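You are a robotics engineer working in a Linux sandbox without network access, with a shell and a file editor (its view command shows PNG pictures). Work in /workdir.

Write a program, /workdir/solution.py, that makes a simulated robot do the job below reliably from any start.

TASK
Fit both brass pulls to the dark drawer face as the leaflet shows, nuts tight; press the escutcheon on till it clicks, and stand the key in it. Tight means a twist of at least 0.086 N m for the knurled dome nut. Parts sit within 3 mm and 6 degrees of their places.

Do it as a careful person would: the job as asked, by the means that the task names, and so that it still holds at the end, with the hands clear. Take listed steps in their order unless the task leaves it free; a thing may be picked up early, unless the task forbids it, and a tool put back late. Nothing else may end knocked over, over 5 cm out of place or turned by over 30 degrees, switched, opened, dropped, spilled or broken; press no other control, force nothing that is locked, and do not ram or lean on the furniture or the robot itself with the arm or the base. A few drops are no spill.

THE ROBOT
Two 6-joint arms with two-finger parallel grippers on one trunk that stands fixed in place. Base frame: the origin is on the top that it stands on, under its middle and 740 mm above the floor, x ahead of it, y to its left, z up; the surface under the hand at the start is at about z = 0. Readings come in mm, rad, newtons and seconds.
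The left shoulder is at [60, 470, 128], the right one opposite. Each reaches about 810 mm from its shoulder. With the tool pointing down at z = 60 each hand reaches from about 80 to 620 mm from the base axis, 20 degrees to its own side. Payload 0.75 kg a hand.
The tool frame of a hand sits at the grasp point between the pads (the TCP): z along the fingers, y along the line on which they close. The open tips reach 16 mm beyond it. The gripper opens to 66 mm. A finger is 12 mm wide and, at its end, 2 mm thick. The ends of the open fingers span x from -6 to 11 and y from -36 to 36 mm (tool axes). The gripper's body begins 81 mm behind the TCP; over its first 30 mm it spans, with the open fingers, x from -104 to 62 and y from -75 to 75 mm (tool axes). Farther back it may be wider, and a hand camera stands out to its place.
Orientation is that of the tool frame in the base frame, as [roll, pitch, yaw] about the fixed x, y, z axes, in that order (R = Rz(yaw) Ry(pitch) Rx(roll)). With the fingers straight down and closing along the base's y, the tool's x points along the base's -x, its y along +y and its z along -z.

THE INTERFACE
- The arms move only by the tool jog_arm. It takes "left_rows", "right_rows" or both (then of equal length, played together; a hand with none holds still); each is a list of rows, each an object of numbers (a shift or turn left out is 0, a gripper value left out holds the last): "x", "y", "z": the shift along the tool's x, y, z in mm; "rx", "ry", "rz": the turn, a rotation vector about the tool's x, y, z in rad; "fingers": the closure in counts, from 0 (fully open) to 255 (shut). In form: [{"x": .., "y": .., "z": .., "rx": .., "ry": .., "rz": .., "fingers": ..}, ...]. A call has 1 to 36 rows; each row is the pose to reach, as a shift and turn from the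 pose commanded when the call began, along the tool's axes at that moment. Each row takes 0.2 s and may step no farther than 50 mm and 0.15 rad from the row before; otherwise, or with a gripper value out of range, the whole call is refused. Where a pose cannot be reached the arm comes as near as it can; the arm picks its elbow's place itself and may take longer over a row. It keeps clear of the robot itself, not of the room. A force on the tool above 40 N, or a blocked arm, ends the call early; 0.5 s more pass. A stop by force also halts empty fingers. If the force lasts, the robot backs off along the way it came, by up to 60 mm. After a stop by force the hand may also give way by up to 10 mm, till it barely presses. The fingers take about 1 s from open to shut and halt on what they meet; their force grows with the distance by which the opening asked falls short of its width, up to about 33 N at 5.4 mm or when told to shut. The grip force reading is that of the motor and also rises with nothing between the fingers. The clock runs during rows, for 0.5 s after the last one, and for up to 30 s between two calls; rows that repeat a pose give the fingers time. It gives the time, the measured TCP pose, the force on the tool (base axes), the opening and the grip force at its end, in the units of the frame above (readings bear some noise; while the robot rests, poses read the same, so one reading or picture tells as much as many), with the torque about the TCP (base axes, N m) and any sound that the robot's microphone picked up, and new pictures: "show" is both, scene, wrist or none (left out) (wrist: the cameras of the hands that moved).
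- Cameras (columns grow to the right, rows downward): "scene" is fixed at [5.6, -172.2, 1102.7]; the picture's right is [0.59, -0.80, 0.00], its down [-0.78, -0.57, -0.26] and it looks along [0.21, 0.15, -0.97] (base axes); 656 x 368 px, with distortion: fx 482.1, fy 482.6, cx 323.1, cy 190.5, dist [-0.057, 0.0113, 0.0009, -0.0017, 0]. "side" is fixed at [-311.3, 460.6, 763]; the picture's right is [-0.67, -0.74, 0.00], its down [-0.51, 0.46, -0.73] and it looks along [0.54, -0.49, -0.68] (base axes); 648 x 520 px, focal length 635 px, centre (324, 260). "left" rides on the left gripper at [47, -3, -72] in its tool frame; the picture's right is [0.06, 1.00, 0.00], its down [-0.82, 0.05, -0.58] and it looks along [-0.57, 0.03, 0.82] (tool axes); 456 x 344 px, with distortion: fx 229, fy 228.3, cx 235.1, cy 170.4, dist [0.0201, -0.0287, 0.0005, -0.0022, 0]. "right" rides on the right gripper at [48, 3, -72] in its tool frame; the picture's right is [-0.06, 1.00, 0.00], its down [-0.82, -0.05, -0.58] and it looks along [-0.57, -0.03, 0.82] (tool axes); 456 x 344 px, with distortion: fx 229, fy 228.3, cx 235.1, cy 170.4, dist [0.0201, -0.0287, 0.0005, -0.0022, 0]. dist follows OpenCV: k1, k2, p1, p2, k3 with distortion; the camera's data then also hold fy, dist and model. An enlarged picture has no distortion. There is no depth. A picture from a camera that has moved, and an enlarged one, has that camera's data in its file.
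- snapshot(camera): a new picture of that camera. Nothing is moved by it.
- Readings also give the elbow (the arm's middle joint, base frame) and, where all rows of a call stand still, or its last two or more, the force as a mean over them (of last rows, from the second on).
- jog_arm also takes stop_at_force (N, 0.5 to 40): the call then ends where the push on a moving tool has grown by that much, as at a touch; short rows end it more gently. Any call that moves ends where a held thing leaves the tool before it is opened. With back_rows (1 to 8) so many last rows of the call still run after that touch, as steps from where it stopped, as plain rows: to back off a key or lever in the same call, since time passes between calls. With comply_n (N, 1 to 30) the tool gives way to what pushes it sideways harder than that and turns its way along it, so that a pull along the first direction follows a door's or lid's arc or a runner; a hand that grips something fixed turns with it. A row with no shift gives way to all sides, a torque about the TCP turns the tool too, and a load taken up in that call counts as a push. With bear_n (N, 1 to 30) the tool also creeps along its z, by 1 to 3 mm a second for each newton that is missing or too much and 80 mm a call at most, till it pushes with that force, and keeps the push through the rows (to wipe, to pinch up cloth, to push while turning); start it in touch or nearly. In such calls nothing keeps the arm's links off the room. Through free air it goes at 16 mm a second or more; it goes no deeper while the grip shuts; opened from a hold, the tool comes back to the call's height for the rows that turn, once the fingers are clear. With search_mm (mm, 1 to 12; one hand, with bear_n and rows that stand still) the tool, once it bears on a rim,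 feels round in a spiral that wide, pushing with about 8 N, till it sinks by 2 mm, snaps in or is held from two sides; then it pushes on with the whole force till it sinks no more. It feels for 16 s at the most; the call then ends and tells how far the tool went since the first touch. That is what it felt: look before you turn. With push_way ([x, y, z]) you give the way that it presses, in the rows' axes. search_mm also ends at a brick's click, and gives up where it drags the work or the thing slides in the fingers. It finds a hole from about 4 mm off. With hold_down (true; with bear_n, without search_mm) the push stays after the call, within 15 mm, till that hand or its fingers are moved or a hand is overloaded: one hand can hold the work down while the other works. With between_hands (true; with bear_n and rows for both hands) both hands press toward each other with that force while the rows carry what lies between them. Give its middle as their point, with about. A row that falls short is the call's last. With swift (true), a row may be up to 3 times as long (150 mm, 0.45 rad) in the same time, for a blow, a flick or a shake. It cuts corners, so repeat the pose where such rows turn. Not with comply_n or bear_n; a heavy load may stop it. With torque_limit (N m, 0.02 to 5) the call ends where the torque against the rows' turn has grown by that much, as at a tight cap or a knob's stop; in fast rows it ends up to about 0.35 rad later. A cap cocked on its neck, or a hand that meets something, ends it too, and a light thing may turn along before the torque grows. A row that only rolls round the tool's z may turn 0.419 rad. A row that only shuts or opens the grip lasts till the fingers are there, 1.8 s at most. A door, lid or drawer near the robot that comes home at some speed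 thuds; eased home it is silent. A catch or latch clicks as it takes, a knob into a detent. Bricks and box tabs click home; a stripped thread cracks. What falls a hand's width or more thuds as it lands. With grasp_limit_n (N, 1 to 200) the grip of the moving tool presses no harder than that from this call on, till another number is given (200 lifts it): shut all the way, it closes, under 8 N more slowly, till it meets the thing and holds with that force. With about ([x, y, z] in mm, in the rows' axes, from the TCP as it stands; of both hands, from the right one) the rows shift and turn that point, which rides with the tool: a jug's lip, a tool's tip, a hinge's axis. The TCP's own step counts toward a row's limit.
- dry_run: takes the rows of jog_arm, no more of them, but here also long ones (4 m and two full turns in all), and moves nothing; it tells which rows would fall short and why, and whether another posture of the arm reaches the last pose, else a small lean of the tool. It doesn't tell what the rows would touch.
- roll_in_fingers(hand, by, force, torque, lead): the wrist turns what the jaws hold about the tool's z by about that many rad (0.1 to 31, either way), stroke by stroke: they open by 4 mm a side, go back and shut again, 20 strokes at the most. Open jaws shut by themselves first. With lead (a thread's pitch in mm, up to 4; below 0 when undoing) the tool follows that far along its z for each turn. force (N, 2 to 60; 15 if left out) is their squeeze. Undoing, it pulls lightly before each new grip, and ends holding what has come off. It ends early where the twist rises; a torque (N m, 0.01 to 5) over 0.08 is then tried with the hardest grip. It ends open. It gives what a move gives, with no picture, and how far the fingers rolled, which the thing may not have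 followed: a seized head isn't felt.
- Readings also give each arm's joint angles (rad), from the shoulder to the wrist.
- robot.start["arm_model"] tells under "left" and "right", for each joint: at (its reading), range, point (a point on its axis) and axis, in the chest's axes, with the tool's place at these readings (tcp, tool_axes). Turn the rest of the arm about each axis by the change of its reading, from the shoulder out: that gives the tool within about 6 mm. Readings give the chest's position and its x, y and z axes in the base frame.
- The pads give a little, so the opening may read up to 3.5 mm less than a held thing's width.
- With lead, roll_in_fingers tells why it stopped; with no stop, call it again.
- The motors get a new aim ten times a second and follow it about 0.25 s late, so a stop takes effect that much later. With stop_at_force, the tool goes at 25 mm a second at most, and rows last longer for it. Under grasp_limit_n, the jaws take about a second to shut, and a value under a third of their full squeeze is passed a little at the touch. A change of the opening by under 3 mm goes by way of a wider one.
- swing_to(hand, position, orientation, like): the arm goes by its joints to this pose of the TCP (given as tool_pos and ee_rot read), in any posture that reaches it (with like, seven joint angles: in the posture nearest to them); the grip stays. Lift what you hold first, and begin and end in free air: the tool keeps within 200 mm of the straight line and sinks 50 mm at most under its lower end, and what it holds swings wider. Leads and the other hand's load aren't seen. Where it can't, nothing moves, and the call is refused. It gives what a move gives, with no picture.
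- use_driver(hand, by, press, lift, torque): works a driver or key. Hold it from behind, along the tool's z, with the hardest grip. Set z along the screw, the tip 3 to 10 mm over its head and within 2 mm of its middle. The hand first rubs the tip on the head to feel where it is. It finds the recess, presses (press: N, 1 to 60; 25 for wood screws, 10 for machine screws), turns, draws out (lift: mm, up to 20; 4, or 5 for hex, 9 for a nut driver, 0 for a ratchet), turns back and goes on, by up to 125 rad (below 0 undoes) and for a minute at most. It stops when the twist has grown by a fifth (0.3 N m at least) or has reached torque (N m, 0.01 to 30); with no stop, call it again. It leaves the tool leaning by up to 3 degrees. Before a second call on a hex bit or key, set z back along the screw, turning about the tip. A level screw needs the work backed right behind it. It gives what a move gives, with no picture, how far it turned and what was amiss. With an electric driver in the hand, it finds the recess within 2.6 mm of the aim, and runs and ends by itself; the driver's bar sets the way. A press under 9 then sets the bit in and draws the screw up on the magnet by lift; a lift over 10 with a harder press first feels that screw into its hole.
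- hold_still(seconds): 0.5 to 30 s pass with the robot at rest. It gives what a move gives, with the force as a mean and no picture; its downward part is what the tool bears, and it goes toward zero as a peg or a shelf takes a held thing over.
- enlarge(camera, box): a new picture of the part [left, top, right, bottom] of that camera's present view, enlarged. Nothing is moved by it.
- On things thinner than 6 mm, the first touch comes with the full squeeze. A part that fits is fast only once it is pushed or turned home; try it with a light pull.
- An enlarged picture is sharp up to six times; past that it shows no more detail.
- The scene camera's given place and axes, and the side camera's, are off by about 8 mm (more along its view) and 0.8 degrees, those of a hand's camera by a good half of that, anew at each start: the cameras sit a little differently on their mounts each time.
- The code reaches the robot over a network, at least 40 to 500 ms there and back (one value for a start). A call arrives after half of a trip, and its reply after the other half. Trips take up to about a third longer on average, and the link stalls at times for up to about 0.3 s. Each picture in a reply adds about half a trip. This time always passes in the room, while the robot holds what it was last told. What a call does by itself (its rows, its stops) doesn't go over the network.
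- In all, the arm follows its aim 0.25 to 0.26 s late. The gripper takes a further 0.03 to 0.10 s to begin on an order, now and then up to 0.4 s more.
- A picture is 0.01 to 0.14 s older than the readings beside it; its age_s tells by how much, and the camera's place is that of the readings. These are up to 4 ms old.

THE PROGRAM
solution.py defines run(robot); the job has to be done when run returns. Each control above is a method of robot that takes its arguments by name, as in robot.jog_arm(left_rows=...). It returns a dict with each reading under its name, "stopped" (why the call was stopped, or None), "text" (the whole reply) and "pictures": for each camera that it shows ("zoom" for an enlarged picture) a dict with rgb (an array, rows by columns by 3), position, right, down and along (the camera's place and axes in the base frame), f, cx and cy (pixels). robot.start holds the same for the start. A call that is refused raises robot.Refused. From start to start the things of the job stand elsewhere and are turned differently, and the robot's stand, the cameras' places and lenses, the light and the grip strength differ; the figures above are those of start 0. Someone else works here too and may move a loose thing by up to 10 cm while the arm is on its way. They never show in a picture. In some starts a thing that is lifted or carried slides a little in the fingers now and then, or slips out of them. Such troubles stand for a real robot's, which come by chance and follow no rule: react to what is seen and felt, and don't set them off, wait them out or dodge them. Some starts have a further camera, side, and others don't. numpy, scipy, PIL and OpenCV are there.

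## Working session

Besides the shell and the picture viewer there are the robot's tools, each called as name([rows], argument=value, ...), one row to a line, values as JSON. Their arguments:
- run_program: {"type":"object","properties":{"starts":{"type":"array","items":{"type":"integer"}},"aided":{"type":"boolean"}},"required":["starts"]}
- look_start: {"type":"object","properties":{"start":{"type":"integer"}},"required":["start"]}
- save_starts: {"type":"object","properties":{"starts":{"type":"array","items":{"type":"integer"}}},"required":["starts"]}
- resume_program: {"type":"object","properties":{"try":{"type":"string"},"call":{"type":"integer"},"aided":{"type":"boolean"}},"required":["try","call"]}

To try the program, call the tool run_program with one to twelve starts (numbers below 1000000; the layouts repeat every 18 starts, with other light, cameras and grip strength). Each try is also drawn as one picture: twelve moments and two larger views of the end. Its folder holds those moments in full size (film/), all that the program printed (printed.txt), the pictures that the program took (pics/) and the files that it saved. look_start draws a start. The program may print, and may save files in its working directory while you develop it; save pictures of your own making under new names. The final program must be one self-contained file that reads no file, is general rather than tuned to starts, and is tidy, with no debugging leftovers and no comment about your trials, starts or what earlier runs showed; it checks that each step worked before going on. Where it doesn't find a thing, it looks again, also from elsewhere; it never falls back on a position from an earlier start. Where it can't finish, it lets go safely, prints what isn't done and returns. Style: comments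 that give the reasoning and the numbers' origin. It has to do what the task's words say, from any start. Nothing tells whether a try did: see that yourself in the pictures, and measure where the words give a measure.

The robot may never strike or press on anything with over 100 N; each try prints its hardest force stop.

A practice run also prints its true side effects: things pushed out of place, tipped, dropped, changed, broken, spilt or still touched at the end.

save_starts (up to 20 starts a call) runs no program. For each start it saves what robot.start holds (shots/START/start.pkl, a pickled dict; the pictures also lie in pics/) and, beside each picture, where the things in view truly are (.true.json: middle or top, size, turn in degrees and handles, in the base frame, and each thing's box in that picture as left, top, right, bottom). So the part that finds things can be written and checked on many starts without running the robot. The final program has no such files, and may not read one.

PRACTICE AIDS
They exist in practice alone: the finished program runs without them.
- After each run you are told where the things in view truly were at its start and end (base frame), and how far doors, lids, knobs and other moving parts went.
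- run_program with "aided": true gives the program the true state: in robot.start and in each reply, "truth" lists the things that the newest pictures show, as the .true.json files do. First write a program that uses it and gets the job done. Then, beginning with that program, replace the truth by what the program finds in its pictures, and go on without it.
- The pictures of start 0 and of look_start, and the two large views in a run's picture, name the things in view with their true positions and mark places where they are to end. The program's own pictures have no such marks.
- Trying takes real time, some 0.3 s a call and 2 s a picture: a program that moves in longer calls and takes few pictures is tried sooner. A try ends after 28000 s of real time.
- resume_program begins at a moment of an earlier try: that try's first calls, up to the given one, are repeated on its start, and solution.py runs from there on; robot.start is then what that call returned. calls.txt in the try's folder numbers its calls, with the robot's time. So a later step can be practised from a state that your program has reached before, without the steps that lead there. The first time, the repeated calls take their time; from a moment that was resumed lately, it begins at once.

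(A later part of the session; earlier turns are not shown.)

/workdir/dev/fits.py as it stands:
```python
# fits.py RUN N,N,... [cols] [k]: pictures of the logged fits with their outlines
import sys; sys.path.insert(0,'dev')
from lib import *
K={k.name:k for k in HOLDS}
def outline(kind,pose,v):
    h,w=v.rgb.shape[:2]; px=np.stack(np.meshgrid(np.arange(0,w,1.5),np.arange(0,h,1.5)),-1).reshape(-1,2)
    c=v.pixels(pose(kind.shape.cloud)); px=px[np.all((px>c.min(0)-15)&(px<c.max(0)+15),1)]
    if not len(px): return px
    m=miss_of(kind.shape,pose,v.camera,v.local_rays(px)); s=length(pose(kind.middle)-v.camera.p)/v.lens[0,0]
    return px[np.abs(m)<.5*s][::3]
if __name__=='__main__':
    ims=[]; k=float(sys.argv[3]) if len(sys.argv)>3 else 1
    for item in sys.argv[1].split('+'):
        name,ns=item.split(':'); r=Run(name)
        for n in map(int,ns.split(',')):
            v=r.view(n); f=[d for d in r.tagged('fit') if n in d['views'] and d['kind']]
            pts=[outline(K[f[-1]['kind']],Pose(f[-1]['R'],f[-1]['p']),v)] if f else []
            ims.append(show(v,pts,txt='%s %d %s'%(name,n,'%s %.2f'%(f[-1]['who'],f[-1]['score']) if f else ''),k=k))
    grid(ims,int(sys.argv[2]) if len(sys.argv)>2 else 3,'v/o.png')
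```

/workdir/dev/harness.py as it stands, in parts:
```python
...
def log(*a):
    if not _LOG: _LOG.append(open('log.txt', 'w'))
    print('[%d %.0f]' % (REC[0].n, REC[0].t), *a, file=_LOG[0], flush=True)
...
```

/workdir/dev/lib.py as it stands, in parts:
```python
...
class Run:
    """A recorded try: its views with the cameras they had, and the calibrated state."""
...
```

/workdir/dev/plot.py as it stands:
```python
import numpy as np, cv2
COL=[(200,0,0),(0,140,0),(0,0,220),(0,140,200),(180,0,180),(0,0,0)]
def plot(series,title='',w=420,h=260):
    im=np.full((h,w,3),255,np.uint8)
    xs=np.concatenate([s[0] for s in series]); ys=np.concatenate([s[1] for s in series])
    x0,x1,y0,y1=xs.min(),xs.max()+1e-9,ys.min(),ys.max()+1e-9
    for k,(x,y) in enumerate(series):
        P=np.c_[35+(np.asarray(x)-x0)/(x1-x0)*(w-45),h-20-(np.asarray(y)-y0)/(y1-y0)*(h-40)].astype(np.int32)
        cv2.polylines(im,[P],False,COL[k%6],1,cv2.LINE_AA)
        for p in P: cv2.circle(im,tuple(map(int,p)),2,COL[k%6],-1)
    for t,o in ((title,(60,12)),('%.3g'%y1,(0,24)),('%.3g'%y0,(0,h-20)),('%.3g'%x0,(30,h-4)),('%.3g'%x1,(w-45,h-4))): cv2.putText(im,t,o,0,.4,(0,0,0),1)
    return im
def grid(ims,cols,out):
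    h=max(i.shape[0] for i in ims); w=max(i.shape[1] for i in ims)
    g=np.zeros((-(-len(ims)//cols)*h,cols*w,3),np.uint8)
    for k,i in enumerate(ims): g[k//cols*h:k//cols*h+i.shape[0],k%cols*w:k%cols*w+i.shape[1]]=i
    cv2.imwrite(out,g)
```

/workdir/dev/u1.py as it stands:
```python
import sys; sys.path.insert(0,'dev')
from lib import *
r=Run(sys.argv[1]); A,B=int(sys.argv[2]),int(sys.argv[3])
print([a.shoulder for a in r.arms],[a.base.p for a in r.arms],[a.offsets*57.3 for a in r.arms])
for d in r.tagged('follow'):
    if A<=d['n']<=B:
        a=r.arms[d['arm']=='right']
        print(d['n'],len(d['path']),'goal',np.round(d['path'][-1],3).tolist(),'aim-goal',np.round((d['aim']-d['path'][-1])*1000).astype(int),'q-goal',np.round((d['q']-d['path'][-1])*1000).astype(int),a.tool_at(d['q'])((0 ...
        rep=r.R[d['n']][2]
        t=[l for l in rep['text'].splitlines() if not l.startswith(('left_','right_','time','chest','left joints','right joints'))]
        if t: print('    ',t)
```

View /workdir/runs/019_start0/film.png

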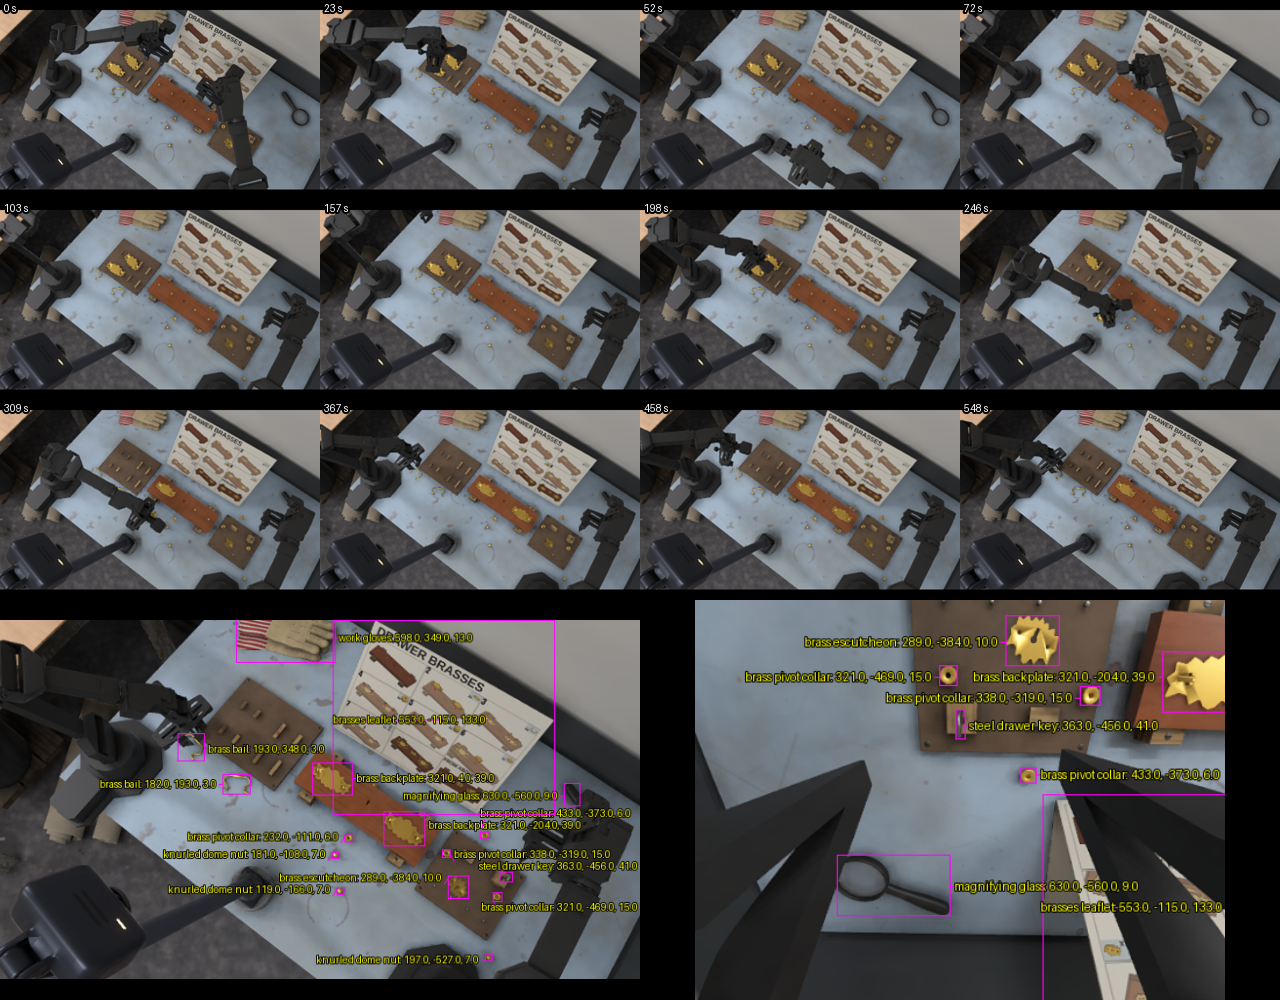

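```bash
cd /workdir && python dev/u1.py 019_start0 220 229 | cut -c1-190; python dev/u1.py 019_start0 238 241 | cut -c1-190;  grep -B14 "sticks above" runs/019_start0/log.txt | cut -c1-140 | head -16
```

```text
[array([ 60. , 469.9, 127.9]), array([  60. , -470.1,  127.9])] [array([ 54.98, 473.93, 128.66]), array([  69.99, -472.27,  126.96])] [array([ 1.39, -0.41,  0.15, -2.43, -0.51,  0.4 ]), arra
221 22 goal [-0.735, -0.407, 2.558, 0.085, 0.945, -2.13] aim-goal [ -4 -14   1   2  -3  -6] q-goal [-2  1  2  0 -6 -6] [209.9 349.2  48. ] [ 4 -2  0]
223 4 goal [-0.733, -0.303, 2.625, 0.091, 0.775, -2.141] aim-goal [ 4 -4  3  2 -3 -6] q-goal [ -3   2  -1   5   2 -17] [209.5 350.3  13.3] [0 0 2]
224 1 goal [-0.734, -0.28, 2.644, 0.097, 0.713, -2.145] aim-goal [ 4 -4  3  0 -3  6] q-goal [ 0 -8 -6  0 19 -6] [211.1 349.    8.2] [-6  4 25]
225 1 goal [-0.734, -0.28, 2.644, 0.096, 0.713, -2.151] aim-goal [ 0  0  6  0 -7  2] q-goal [  1 -10  -4   0  14   3] [211.3 349.    8. ] [-8  6 36]
226 1 goal [-0.734, -0.28, 2.644, 0.096, 0.713, -2.147] aim-goal [ -1 -15  -2  -2  21  -4] q-goal [ -1 -15  -2  -2  21  -4] [209.8 349.4   8.5] [-6  2 12]
     ['stops so far: 1, the hardest at 47 N', 'stopped in row 3 (left hand): the force on the tool passed its limit at 47 N (the readings are from after the stop); the commanded pose is now 
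227 4 goal [-0.737, -0.423, 2.563, 0.085, 0.941, -2.14] aim-goal [  0   6   7   2 -12  -6] q-goal [ -2   4   0   4 -13  -3] [211.9 347.9  50. ] [1 0 3]
     ['stops so far: 1, the hardest at 47 N']
[array([ 60. , 469.9, 127.9]), array([  60. , -470.1,  127.9])] [array([ 54.98, 473.93, 128.66]), array([  69.99, -472.27,  126.96])] [array([ 1.39, -0.41,  0.15, -2.43, -0.51,  0.4 ]), arra
239 4 goal [-0.726, -0.303, 2.625, 0.082, 0.775, -2.129] aim-goal [  0   5   8   0 -12   2] q-goal [ -2  13   8   0 -14  -2] [207.9 350.8   9.2] [ 0 -1  2]
     ['stops so far: 1, the hardest at 47 N']
240 1 goal [-0.724, -0.28, 2.644, 0.082, 0.713, -2.131] aim-goal [ -1 -12  -5  -3  33   4] q-goal [ -1 -12  -5  -3  33   4] [208.4 350.4   8.3] [-2  1  4]
     ['stops so far: 2, the hardest at 57 N', 'stopped in row 3 (left hand): the force on the tool passed its limit at 57 N (the readings are from after the stop); the commanded pose is now 
241 4 goal [-0.727, -0.419, 2.56, 0.073, 0.952, -2.119] aim-goal [  0   5   7   2 -12  -6] q-goal [-8 -4 -4  2 -3 -7] [209.5 347.8  52.3] [ 1 -2  4]
     ['stops so far: 2, the hardest at 57 N']
[114 190]  PICK backplate left [261.  275.2  19.3] y-90 t1 tool t1 q5 0.8
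[117 196]    fit pick backplate [260.9 275.   19.1] y-90 t1 0.93
[123 205]    settle 0.32 in 5 [ 1.6 -1.3  4.4]
[124 206]    sink 5.9 [-0.1  0.4 -2.4] [-2  3  1]
[125 208]    shut 48.9
[126 209]   held [ 2.9 -2.  12.1] y-179 t180 gap 48.9 32.9
[126 209] CHECK mount backplate
[126 209]  MOUNT backplate left [320.9   8.2  36. ]
[128 212]    fit in_hand backplate [320.4  48.   96.5] y-90 t0 0.95
[128 212]   in hand moved [ 0.4  0.1 -0.2] [-0.5 -0.  -0. ] gap 48.9
[138 227]    settle 2.44 in 9 [-1.7  1.4  1.8]
[139 229]    sink 9.5 [-0.4  0.7 -4.2] [ 0 -1  3]
[140 230]    sink 5.0 [-0.2  0.7 -8.9] [-5  8  0]
[142 233]    sink 10.6 [  0.6  -0.6 -16.4] [-4  9  9]
[142 233] TROUBLE the backplate sticks above its seat
```

```bash
cd /workdir && grep -B9 "TROUBLE" runs/019_start5/log.txt | cut -c1-150 | head -52
```

```text
[107 171] face [269.8   7.2  36. ] y-89 t0 cpu 37
[107 171] CHECK backplate
[110 179]  sighted left [321. 378.  10.] 106 -> (array([322., 377.,  10.]), 106)
[113 181]  identify ['bac', 'bai'] [322. 377.  10.] -> 0.85 backplate [323.2 377.9  16.2] y-83 t20
[113 181]  PICK backplate left [323.2 377.9  16.2] y-83 t20 tool t19 q5 1.2
[116 189]    fit pick backplate [322.9 377.6  16.4] y-83 t19 0.93
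[126 203]    settle 0.97 in 9 [1.7 0.4 4.7]
[127 205]    sink 4.7 [2.1 0.5 4.6] [-5  4 18]
[128 206]    shut 0.0
[130 209] TROUBLE the fingers shut to 0.0 mm, which is not a backplate
--
[256 408]  identify ['bac', 'bai', 'esc'] [151. 177.  10.] -> 0.97 bail [155.  160.6   2.7] y-164 t2
[256 408]  PICK bail left [155.  160.6   2.7] y-164 t2 tool t2 q5 -1.5
[259 418]    fit pick bail [155.4 160.6   2.8] y-164 t2 0.97
[262 422]    settle 0.45 in 2 [ 0.1 -1.4  3.7]
[263 423]    sink 5.2 [-0.1  0.  -0.1] [-1  2  2]
[264 425]    shut 7.3
[265 426]   held [  3.3 -38.   12.4] y0 t180 gap 0.0 18.5
[265 426]  PUT bail left [95.1  3.3  4.3] y95 t0 tool t-0
[266 427]    !! ["left joints allow a turn about the tool's z of: [4.538, -1.396]", 'stopped in row 1 (left hand): the held thing left the tool; the c
[266 427] TROUBLE the left arm stopped: stopped in row 1 (left hand): the held thing left the tool; the commanded pose is now the measured one
--
[366 598] DONE bail
[366 598] CHECK collar
[368 603]  sighted right [ 207. -471.   10.] 20 -> (array([ 207., -471.,   10.]), 20)
[371 607]  identify ['col', 'nut'] [ 207. -471.   10.] -> 0.99 collar [ 207.1 -470.7    0. ] y0 t0
[371 607]  PICK collar right [ 207.1 -470.7    0. ] y0 t0 tool t-0 q5 1.5
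[374 621]    fit pick collar [ 207.  -470.9   -0.2] y0 t0 0.99
[384 635]    settle 1.10 in 9 [20.  -0.3 23.4]
[385 638]    sink 23.4 [20.1  0.2 19. ] [-3  0 -1]
[386 639]    shut 0.0
[388 642] TROUBLE the fingers shut to 0.0 mm, which is not a collar
[388 642] CHECK recover
[390 643] CHECK collar
[393 648]  sighted right [ 207. -471.   12.] 18 -> (array([ 208., -470.,   10.]), 20)
[396 651]  identify ['col', 'nut'] [ 208. -470.   10.] -> 0.98 collar [ 207.2 -470.9   -0.6] y-0 t0
[396 651]  PICK collar right [ 207.2 -470.9   -0.6] y-0 t0 tool t-0 q5 1.5
[399 664]    fit pick collar [ 206.9 -471.    -0.6] y-0 t0 1.00
[409 678]    settle 14.11 in 9 [16.9  9.2 29.7]
[410 680]    sink 29.7 [12.6 18.7 29.5] [-2 -1  2]
[411 682]    shut 0.1
[413 685] TROUBLE the fingers shut to 0.1 mm, which is not a collar
[413 685] CHECK recover
[415 686] CHECK collar
[418 692]  sighted right [ 207. -471.   11.] 18 -> (array([ 207., -471.,   10.]), 20)
[421 695]  identify ['col', 'nut'] [ 207. -471.   10.] -> 0.99 collar [ 207.  -470.8    0.1] y0 t1
[421 695]  PICK collar right [ 207.  -470.8    0.1] y0 t1 tool t-0 q5 1.5
[424 708]    fit pick collar [ 206.7 -470.9   -0.3] y-0 t0 0.99
[434 722]    settle 6.96 in 9 [22.  -4.9 18.4]
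[435 725]    sink 18.4 [27.5 -5.9 14.7] [-4  1  0]
[436 726]    shut 0.1
[438 728] TROUBLE the fingers shut to 0.1 mm, which is not a collar
```

```bash
cd /workdir && sed -i "s/^print(\[a.shoulder.*$//; s/        if t: print('    ',t)/        if rep.get('stopped'): print('     STOP')/" dev/u1.py; python dev/u1.py 019_start0 129 142 | cut -c1-190; echo; python dev/u1.py 019_start5 117 128 | cut -c1-190;  echo; python dev/u1.py 019_start5 373 379 | cut -c1-190; python - <<'E'
import sys; sys.path.insert(0,'dev')
from lib import *
r=Run('019_start5'); print(r.R[376][2]['text'][-500:])
E
python dev/fits.py 019_start5:116,374+019_start0:222+019_start1:$(grep "fit check_seat key" runs/019_start1/log.txt | sed 's/\[\([0-9]*\) .*/\1/')+019_start2:$(grep "fit check_seat key" runs/019_start2/log.txt | sed 's/\[\([0-9]*\) .*/\1/')+019_start8:$(grep "fit check_seat key" runs/019_start8/log.txt | sed 's/\[\([0-9]*\) .*/\1/') 3
```

```text
129 4 goal [-1.073, 0.729, 0.969, 0.037, 1.461, 0.489] aim-goal [  0 -12   2   0   0   6] q-goal [  0   9 -14  -1  11   5] [323.    4.5  62.2] [ 0 -1  2]
130 1 goal [-1.073, 0.731, 0.991, 0.036, 1.432, 0.494] aim-goal [  5 -44   2   0   0   0] q-goal [ 1  1 -5  0  1  0] [323.8   4.1  56.2] [  6 -12  -1]
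131 1 goal [-1.073, 0.732, 0.99, 0.036, 1.434, 0.494] aim-goal [ -4 -45   5   0   0   0] q-goal [ 0 -4  6  1 -4 -1] [323.2   5.3  55.5] [  8 -12  -1]
132 1 goal [-1.073, 0.73, 0.993, 0.037, 1.43, 0.493] aim-goal [ -5 -12 -20   0   0   0] q-goal [ 0  3 -8 -2 -1  1] [323.4   2.5  56.1] [-5 11 -2]
133 1 goal [-1.072, 0.729, 0.994, 0.035, 1.429, 0.494] aim-goal [  4 -43   2   0   0   0] q-goal [-1  4 -6  1  2 -2] [323.2   3.9  55.2] [  6 -12  -1]
134 1 goal [-1.072, 0.73, 0.992, 0.035, 1.431, 0.492] aim-goal [  5 -45   5   0   0   0] q-goal [ 0 -3  4  0  0 -1] [322.6   5.4  55.7] [  6 -12   0]
135 1 goal [-1.072, 0.73, 0.992, 0.035, 1.431, 0.491] aim-goal [  0 -14 -15   0   0   0] q-goal [ 1  0  1 -1 -4  2] [323.7   4.4  55. ] [-6 10 -1]
136 1 goal [-1.072, 0.728, 0.996, 0.034, 1.427, 0.493] aim-goal [ -4 -43   3   0   0   0] q-goal [ 0  1 -1 -1  4 -1] [322.7   5.4  55.1] [  7 -12  -1]
137 1 goal [-1.072, 0.73, 0.992, 0.034, 1.431, 0.492] aim-goal [  0 -14 -16   0   0   0] q-goal [  0  -2   4  -1 -10   2] [323.4   3.6  55.4] [-2  4  0]
138 1 goal [-1.072, 0.725, 1.002, 0.033, 1.421, 0.494] aim-goal [  0 -44   3   0   0   0] q-goal [ 0 -5 13 -3 -2  0] [321.2   6.4  54.6] [  6 -13   0]
139 4 goal [-1.072, 0.737, 1.014, 0.03, 1.419, 0.494] aim-goal [  0 -13 -10   0   0   0] q-goal [ 0 -6 -2  4 -7 -1] [322.5   5.8  48.7] [ 0 -1  3]
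140 2 goal [-1.072, 0.741, 1.012, 0.034, 1.412, 0.494] aim-goal [  0 -13 -10   0   0   0] q-goal [ 1  3 -6 -1  2  1] [322.6   5.7  43.9] [-5  8  0]
141 3 goal [-1.073, 0.75, 1.026, 0.037, 1.383, 0.49] aim-goal [ -5 -13  -2   2  -1  -6] q-goal [ 2  1 -8 -4  6  4] [323.4   4.4  36.4] [0 0 5]
142 4 goal [-1.071, 0.771, 1.018, 0.033, 1.389, 0.494] aim-goal [  0 -13 -10   0   0   0] q-goal [  0 -19  -1   0   2   0] [323.4   4.4  36.4] [-4  9  9]

117 4 goal [-0.276, 0.182, 2.039, -0.155, 1.251, 1.207] aim-goal [ 0 -4  0  0 -2  6] q-goal [ 3 -4  6  0 -7  6] [324.4 375.6  25.9] [2 0 3]
118 1 goal [-0.277, 0.193, 2.052, -0.155, 1.213, 1.213] aim-goal [-5 -4  0  0 -2  0] q-goal [ 3 -1 -2  3  6 -1] [326.1 375.6  19.2] [ 2  0 11]
119 1 goal [-0.278, 0.197, 2.047, -0.152, 1.219, 1.212] aim-goal [ -6  -3 -18   0  -2   0] q-goal [ 2 -3  0  3  4 -2] [326.1 375.6  19.2] [-8  4  7]
120 1 goal [-0.281, 0.2, 2.044, -0.149, 1.223, 1.211] aim-goal [ -8  -1 -18   0  -2   0] q-goal [ 3 -4  2  2  1 -1] [326.2 375.6  19.3] [-8  5  6]
121 1 goal [-0.282, 0.2, 2.043, -0.147, 1.224, 1.21] aim-goal [ -9   1 -19   0  -2   0] q-goal [ 2 -5  2  4  2 -6] [326.  375.6  19.4] [-8  4  7]
122 1 goal [-0.276, 0.193, 2.052, -0.156, 1.213, 1.204] aim-goal [  5 -24   1  -2  -6   0] q-goal [-1 -8  6  6 -6  1] [326.1 375.   19. ] [ 5 -1  1]
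123 1 goal [-0.28, 0.189, 2.056, -0.151, 1.207, 1.205] aim-goal [-11   4 -19  -2   0   0] q-goal [ 3 -3  1  0  0  0] [326.4 375.   18.8] [-7  5  9]
124 1 goal [-0.28, 0.187, 2.057, -0.151, 1.207, 1.205] aim-goal [-12  -7 -11  -2   0   0] q-goal [3 0 0 0 0 0] [326.3 375.   18.9] [-3  3  5]
125 1 goal [-0.28, 0.189, 2.056, -0.151, 1.207, 1.205] aim-goal [-14   6 -20  -2   0   0] q-goal [ 2  0 -1  2  2  0] [326.7 375.1  18.7] [-11   5  12]
126 1 goal [-0.281, 0.189, 2.054, -0.149, 1.209, 1.205] aim-goal [-15  -7 -11  -2   0   0] q-goal [3 0 0 1 2 0] [326.4 375.1  18.9] [-2  2  6]
127 2 goal [-0.279, 0.205, 2.054, -0.148, 1.21, 1.205] aim-goal [ -6   6 -11  -2   0   0] q-goal [ -1 -12  -5   3   6  -1] [326.7 375.2  18.9] [-5  4 18]

373 29 goal [-0.039, -0.646, 2.687, -0.036, 1.101, 1.546] aim-goal [-3 -5 -2  0  2 -6] q-goal [  7  44 -28  -3 -14   8] [ 216.8 -472.9   53.3] [4 2 0]
375 4 goal [-0.048, -0.543, 2.77, -0.031, 0.913, 1.535] aim-goal [-3  0 -1  2 -6 -6] q-goal [ 10  14 -90  -2  73  14] [ 224.7 -472.7   36.9] [1 1 4]
376 1 goal [-0.044, -0.527, 2.795, -0.033, 0.842, 1.534] aim-goal [-3  0 -1  0 -6 -6] q-goal [  6   7 -88   0  81   6] [ 227.1 -472.8   28.8] [4 0 2]
377 1 goal [-0.044, -0.527, 2.795, -0.033, 0.842, 1.54] aim-goal [ -7  -6   4   0 -11  -2] q-goal [  6   6 -87   0  79  -1] [ 227.3 -473.    28.7] [1 2 1]
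378 1 goal [-0.045, -0.527, 2.795, -0.033, 0.842, 1.539] aim-goal [-10 -10   9   0 -16  -2] q-goal [  5   6 -86   0  79  -1] [ 227.2 -473.1   28.6] [0 2 1]
379 1 goal [-0.045, -0.527, 2.795, -0.033, 0.842, 1.538] aim-goal [-13 -14  14   0 -17  -2] q-goal [  5   6 -86   0  79   0] [ 227.  -473.1   28.5] [1 2 1]
]
right_tool_pos: [213.6, -481.3, 44.1]
right_ee_rot: [3.112, 0.028, 1.583]
right_contact_force: [3.6, 0.4, 1.7]
right_mean force: [2.38, 0.98, 1.53]
right_torque: [-0.05, 0.07, -0.06]
right_finger_gap: 34.1
right_gripper_force: 0.1
right_joint angles: [-0.04, -0.517, 0.0, 2.709, -0.031, 0.918, 1.534]
right_elbow: [-32.7, -463.8, 416.7]
right joints allow a turn about the tool's z of: [0.0, -0.175]
chest position: [0.1, -0.1, 127.9]
chest axes: [[1.0, 0.0, 0.0], [0.0, 1.0, 0.0], [0.0, 0.0, 1.0]]
```

View /workdir/v/o.png

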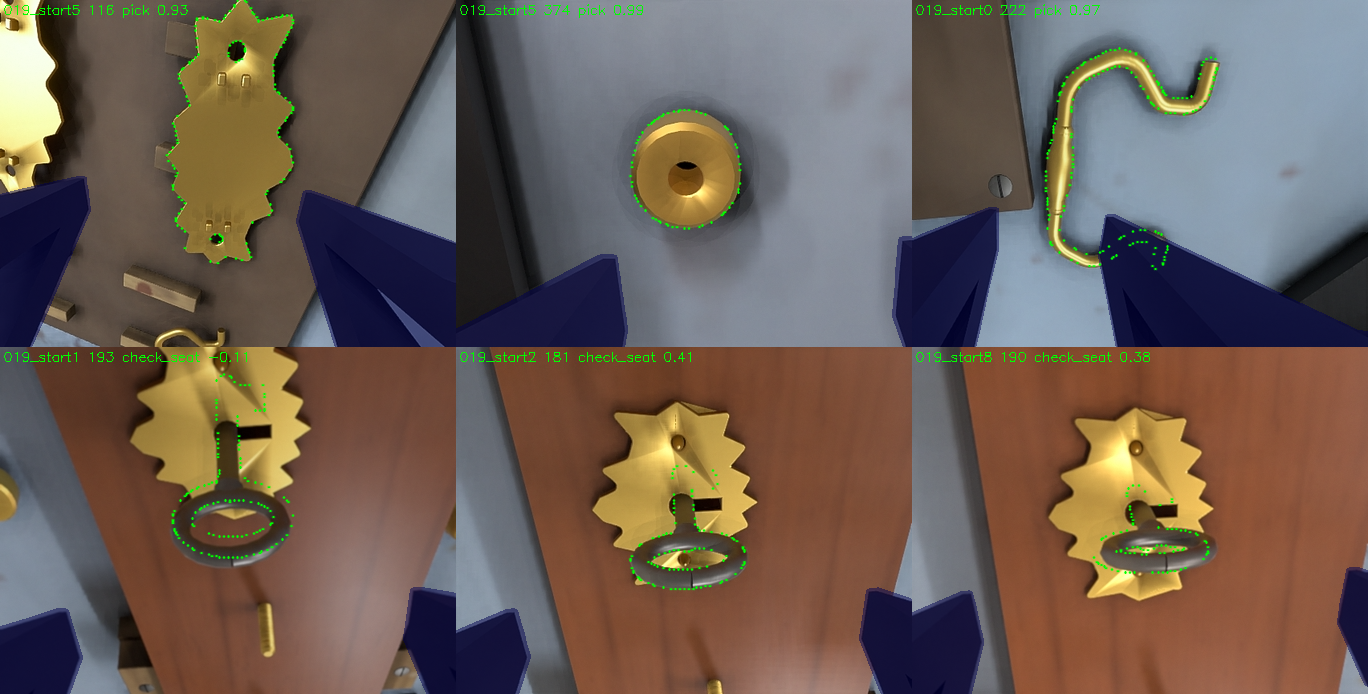

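```bash
cd /workdir
grep -E "DONE|TROUBLE|PUT|PICK" runs/019_start10/log.txt | cut -c1-125 | tail -32; A=$(grep -n "MOUNT nut" runs/019_start10/log.txt | head -1 | cut -d: -f1); sed -n "$A,+58p" runs/019_start10/log.txt | grep -v "!!" | cut -c1-125
```

```text
[231 406]  PICK bail right [175.4  48.4   2.7] y170 t4 tool t4 q5 1.6
[251 448] DONE bail
[266 483]  PICK collar right [ 406.4 -259.1    8.6] y0 t0 tool t-0 q5 0.6
[292 528] DONE collar
[298 535]  PICK collar right [  76.8 -202.6   -0.6] y-0 t0 tool t-0 q5 -0.0
[327 584] DONE collar
[333 592]  PICK collar right [ 435.3 -175.4   -0.4] y0 t1 tool t-0 q5 1.7
[342 619]  PUT collar right [194.7  42.7   1.2] y25 t0 tool t-0
[348 631]  PICK collar left [195.8  40.5   0. ] y25 t0 tool t-0 q5 -0.2
[375 680] DONE collar
[394 723]  PICK collar left [232.3   2.4  -0.2] y-0 t1 tool t-0 q5 -1.2
[421 773] DONE collar
[421 773]  PICK nut right [ 363.6 -455.7   -1.8] y-0 t0 tool t-0 q5 0.1
[511 953] TROUBLE the right arm stopped: stopped in row 4 (right hand): the held thing left the tool; the commanded pose is n
[514 957]  PICK nut right [ 129.9 -288.7   -0.9] y-0 t0 tool t-0 q5 -0.3
[544 1009] TROUBLE the right arm stopped: stopped in row 10 (right hand): the force on the tool passed its limit at 48 N (the
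[545 1011]  PUT nut right [212.6  -7.5   0.1] y-60 t1 tool t-0
[553 1028]  PICK nut right [382.2 -23.5  -0.6] y-0 t0 tool t-0 q5 -2.2
[650 1218] DONE nut
[650 1218]  PICK nut left [132.6 -15.9  -0.2] y0 t0 tool t-0 q5 0.2
[749 1416] DONE nut
[757 1432]  PICK nut right [215.5  -5.5  -0.4] y0 t0 tool t-0 q5 -0.3
[794 1508] TROUBLE the right arm stopped: stopped in row 11 (right hand): the force on the tool passed its limit at 47 N (the
[795 1510]  PUT nut right [217.4  -0.1   2.5] y-67 t1 tool t-0
[810 1541]  PICK nut right [223.8   3.   -0.6] y0 t1 tool t-0 q5 0.8
[835 1598] TROUBLE the right arm stopped: stopped in row 10 (right hand): the force on the tool passed its limit at 48 N (the
[888 1677]  PICK nut right [ 365.  -185.6    6.4] y52 t89 tool t32 q5 -2.2
[905 1719] TROUBLE the fingers shut to 0.0 mm, which is not a nut
[914 1733] TROUBLE there is no way to take the nut and set it down
[916 1741] TROUBLE there is no way to take the nut and set it down
[918 1743] TROUBLE there is no way to take the nut and set it down
[920 1744] TROUBLE there is no way to take the nut and set it down
[431 790]  MOUNT nut right [ 321.9 -136.1   50.5]
[434 800]    fit in_hand nut [ 282.8 -136.1   82.6] y-154 t1 0.92
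[434 800]   in hand moved [-0.1 -0.2 -0.5] [-0.1  0.1  0. ] gap 12.9
[441 811]    settle 0.26 in 6 [0.4 0.1 1.9]
[442 813]    sink 9.5 [-0.5 -0.2 -2.9] [-6 -4  6]
[443 817]    roll 5.35 q5 2.69 T 0.10 [ 321.8 -137.    54. ] gap 12.9 
[444 818]    sink -6.0 [-0.2 -0.5 -4. ] [ 6  8 -8]
[447 822]    sink -3.0 [ 322.5 -136.5   58.6] [ 1  2 -3]
[448 826]    roll -5.39 q5 -2.69 T -0.12 [ 323.  -136.    60.1] gap 23.9 
[452 832]    settle 0.64 in 4 [0.1 0.9 1.7]
[453 834]    shut 13.2
[454 840]    roll 5.36 q5 2.70 T 0.09 [ 322.1 -135.4   54.3] gap 13.0 
[457 844]    sink -3.0 [0.8 0.8 4.4] [ 1  1 -4]
[458 847]    roll -5.39 q5 -2.69 T -0.08 [ 322.7 -135.4   59.7] gap 24.9 
[459 849]    settle 0.61 in 1 [ 0.5 -0.3 -0.3]
[460 850]    shut 13.4
[461 855]    roll 5.36 q5 2.70 T 0.14 [ 322.1 -135.8   52.6] gap 13.0 
[464 858]    sink -3.0 [0.5 0.5 2.9] [ 1  2 -3]
[465 862]    roll -5.40 q5 -2.70 T -0.08 [ 322.5 -135.3   57.9] gap 24.6 
[466 864]    settle 0.59 in 1 [ 0.1 -0.5  0.9]
[467 865]    shut 13.2
[468 870]    roll 5.35 q5 2.70 T 0.15 [ 321.9 -136.4   53. ] gap 13.0 
[471 873]    sink -3.0 [0.2 0.  4.3] [ 3  3 -3]
[472 877]    roll -5.40 q5 -2.69 T -0.06 [ 323.  -135.9   59.3] gap 23.8 
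[476 883]    settle 0.68 in 4 [ 0.3 -0.5  0.7]
[477 884]    shut 13.5
[478 891]    roll 5.35 q5 2.69 T 0.11 [ 322.  -135.8   54.1] gap 12.9 
[481 895]    sink -3.0 [0.2 0.1 4. ] [ 2  0 -4]
[482 899]    roll -5.39 q5 -2.69 T -0.07 [ 322.7 -135.6   60.1] gap 24.8 
[484 902]    settle 0.54 in 2 [ 0.3 -0.5  0. ]
[485 903]    shut 13.5
[486 910]    roll 5.36 q5 2.69 T 0.09 [ 322.2 -135.6   52.7] gap 12.7 
[489 914]    sink -3.0 [1.  0.5 3.8] [ 4  3 -3]
[490 917]    roll -5.39 q5 -2.69 T -0.08 [ 323.3 -135.7   57.9] gap 24.9 
[491 919]    settle 0.39 in 1 [ 0.  -0.3  0.8]
[492 920]    shut 13.4
[493 925]    roll 5.36 q5 2.68 T -0.03 [ 322.  -134.2   53.4] gap 13.4 stopped in row 19 (right hand): the torque grew by the
[494 926]    roll 0.15 q5 2.81 T 0.13 [ 322.7 -133.2   53.3] gap 13.3 
[495 928]    roll 0.15 q5 2.97 T 0.11 [ 324.  -132.6   53.5] gap 12.6 
[496 928]    roll 0.15 q5 3.05 T 0.21 [ 324.7 -132.1   53.4] gap 12.5 
[499 932]    sink -3.0 [ 3.   8.  11.5] [-1  0 -4]
[500 936]    roll -5.62 q5 -2.71 T -0.05 [ 326.  -127.4   68.6] gap 24.9 
[509 950]    settle 1.30 in 9 [-0.7  1.1  0.8]
[510 951]    shut 13.8
[511 953] TROUBLE the right arm stopped: stopped in row 4 (right hand): the held thing left the tool; the commanded pose is n
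[511 953] CHECK recover
[514 957] CHECK nut
[514 957]  PICK nut right [ 129.9 -288.7   -0.9] y-0 t0 tool t-0 q5 -0.3
[517 963]    fit pick nut [ 130.  -288.2   -1.1] y-0 t0 0.96
[527 979]    settle 1.03 in 9 [0.3 1.3 3.5]
[528 980]    sink 5.0 [-0.5 -0.6  0.2] [-2 -1  8]
[529 982]    shut 13.5
[530 983]   held [-0.6  0.  16.9] y-91 t179 gap 13.5 26.8
[530 983] CHECK mount nut
[530 983]  MOUNT nut right [ 321.9 -136.1   50.5]
[532 989]    fit in_hand nut [ 280.1 -137.8   84.1] y117 t1 0.89
[532 989]   in hand moved [-0.5 -0.2  0.2] [0.  0.1 0. ] gap 13.0
```

```bash
cd /workdir && f(){ awk -v a=$2 -v b=$3 '{n=substr($1,2)+0} n>=a&&n<=b' runs/$1/log.txt | grep -v '!!' | cut -c1-${4:-110}; }; f 019_start10 625 650 | grep -E "roll|shut"; echo; f 019_start10 720 749 | grep -E "roll|shut";  echo; f 019_start10 770 794 | tail -12; python - <<'E'
import sys; sys.path.insert(0,'dev')
from lib import *
r=Run('019_start10'); print(r.R[493][2]['stopped']); print(r.R[511][2]['stopped'])
for n in (486,493,494,495,496,497,510,511): print(n,r.R[n][2]['right_torque'],r.R[n][2]['right_contact_force'],r.R[n][2]['right_gripper_force'],r.R[n][2]['right_finger_gap'],np.round(r.R[n][2]['right_joint angles'],3).tolist())
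E
cat > dev/lg.sh <<'E'
awk -v a=$2 -v b=$3 '{n=substr($1,2)+0} n>=a&&n<=b' /workdir/runs/$1/log.txt | grep -v '!!' | cut -c1-${4:-110}
E
```

```text
[628 1183]    roll -5.39 q5 -2.69 T -0.05 [321.3 -60.1  58.7] gap 23.9 
[630 1186]    shut 13.1
[631 1190]    roll 5.35 q5 2.69 T 0.11 [320.6 -59.9  54.3] gap 13.1 
[635 1198]    roll -5.40 q5 -2.70 T -0.09 [320.2 -59.5  60.7] gap 24.9 
[638 1203]    shut 13.4
[639 1206]    roll 5.36 q5 -1.48 T -0.20 [319.3 -59.1  53.9] gap 13.1 stopped in row 6 (right hand): the torqu
[640 1207]    roll 0.15 q5 -1.36 T 0.25 [319.5 -59.1  53.9] gap 13.0 
[641 1208]    roll 0.15 q5 -1.21 T 0.20 [319.8 -59.1  54. ] gap 13.6 
[642 1209]    roll 0.15 q5 -1.06 T 0.20 [320.1 -59.2  53.9] gap 13.7 
[643 1210]    roll 0.15 q5 -0.91 T 0.12 [320.3 -59.3  54. ] gap 13.6 
[644 1211]    roll 0.15 q5 -0.75 T 0.07 [320.6 -60.   54.1] gap 13.1 
[645 1212]    roll 0.15 q5 -0.61 T 0.18 [320.6 -60.5  54.1] gap 12.9 
[646 1213]    roll 0.15 q5 -0.46 T 0.28 [320.7 -60.9  54. ] gap 13.1 

[722 1363]    shut 12.7
[723 1368]    roll 5.39 q5 2.69 T 0.09 [318.8  73.5  54.1] gap 12.7 
[727 1375]    roll -5.39 q5 -2.70 T -0.05 [319.8  73.   57.3] gap 24.6 
[731 1381]    shut 12.9
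[732 1387]    roll 5.40 q5 2.69 T 0.12 [317.7  73.6  52.6] gap 12.9 
[736 1394]    roll -5.39 q5 -2.69 T -0.07 [318.8  73.5  56.9] gap 24.0 
[738 1397]    shut 12.7
[739 1404]    roll 5.39 q5 2.08 T -0.21 [318.5  73.8  52.6] gap 12.7 stopped in row 17 (left hand): the torque
[740 1406]    roll 0.15 q5 2.21 T 0.24 [319.   73.8  52.6] gap 12.7 
[741 1407]    roll 0.15 q5 2.35 T 0.25 [320.   73.6  52.6] gap 13.3 
[742 1408]    roll 0.15 q5 2.52 T 0.13 [320.9  72.9  52.8] gap 13.1 
[743 1409]    roll 0.15 q5 2.67 T 0.15 [321.7  71.5  52.7] gap 12.6 
[744 1410]    roll 0.15 q5 2.81 T 0.19 [322.1  70.8  52.6] gap 12.3 
[745 1411]    roll 0.15 q5 2.96 T 0.30 [322.2  69.5  52.5] gap 11.8 

[775 1472]    sink 9.5 [1.  0.5 1.3] [-2 -3 18]
[776 1476]    roll 5.35 q5 2.69 T 0.09 [ 322.5 -134.4   59.3] gap 12.7 
[777 1478]    sink -6.0 [0.7 1.9 6.9] [ 4  5 -3]
[778 1479]    sink -8.0 [ 1.5  3.1 15.6] [5 6 0]
[779 1483]    roll -5.40 q5 -2.68 T -0.08 [ 324.  -132.3   74.5] gap 12.7 
[780 1485]    sink 12.0 [1.5 0.9 1.3] [-2 -3  8]
[782 1488]    fit in_hand nut [ 279.5 -134.4   89.2] y117 t1 0.90
[782 1488]   in hand moved [-1.4 -0.1 -3.5] [0.  0.7 0. ] gap 12.7
[792 1504]    settle 0.53 in 9 [0.9 0.9 4.7]
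[793 1506]    sink 9.5 [1.1 1.  4.7] [-5 -8 24]
[794 1508] TROUBLE the right arm stopped: stopped in row 11 (right hand): the force on the tool passed its lim
[794 1508] CHECK recover
stopped in row 19 (right hand): the torque grew by the amount asked; the commanded pose is now the measured one
stopped in row 4 (right hand): the held thing left the tool; the commanded pose is now the measured one
486 [0.14, 0.0, 0.09] [-0.2, -0.1, 1.0] 27.1 12.7 [0.918, 0.312, 0.0, 1.693, -0.049, 1.148, 2.688]
493 [-0.06, 0.04, -0.03] [0.0, 0.8, -1.1] 27.4 13.4 [0.923, 0.311, 0.0, 1.693, -0.056, 1.143, 2.681]
494 [-0.09, 0.1, 0.13] [2.3, 1.8, -1.2] 27.2 13.3 [0.923, 0.311, 0.0, 1.693, -0.056, 1.138, 2.812]
495 [0.05, 0.11, 0.11] [2.2, 2.4, -4.6] 27.1 12.6 [0.923, 0.312, 0.0, 1.693, -0.058, 1.133, 2.965]
496 [-0.07, 0.07, 0.21] [2.7, 1.9, -5.3] 26.8 12.5 [0.922, 0.312, 0.0, 1.693, -0.058, 1.129, 3.053]
497 [-0.03, 0.02, 0.01] [0.4, 2.2, -7.2] 27.0 11.3 [0.92, 0.312, 0.0, 1.691, -0.047, 1.127, 2.985]
510 [0.02, -0.05, -0.05] [-2.0, -4.4, 2.2] 27.4 13.8 [0.915, 0.309, 0.0, 1.693, -0.047, 1.148, -2.71]
511 [-0.03, 0.09, -0.1] [-0.3, 0.6, 0.1] 21.4 0.0 [0.901, 0.311, 0.0, 1.686, -0.063, 1.147, -1.737]
```

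```bash
cd /workdir && ls && wc -l src/* dev/job.py
```

```text
dev
mont.py
pics
runs
shots
solution.py
src
start0
truth.py
v
   122 src/10_math.py
   173 src/20_view.py
   124 src/30_shapes.py
   164 src/40_parts.py
   291 src/50_arm.py
   224 src/55_room.py
   159 src/60_calibration.py
   155 src/65_finding.py
   184 src/70_plans.py
   188 src/80_job.py
   325 src/90_fitting.py
    94 dev/job.py
  2203 total
```

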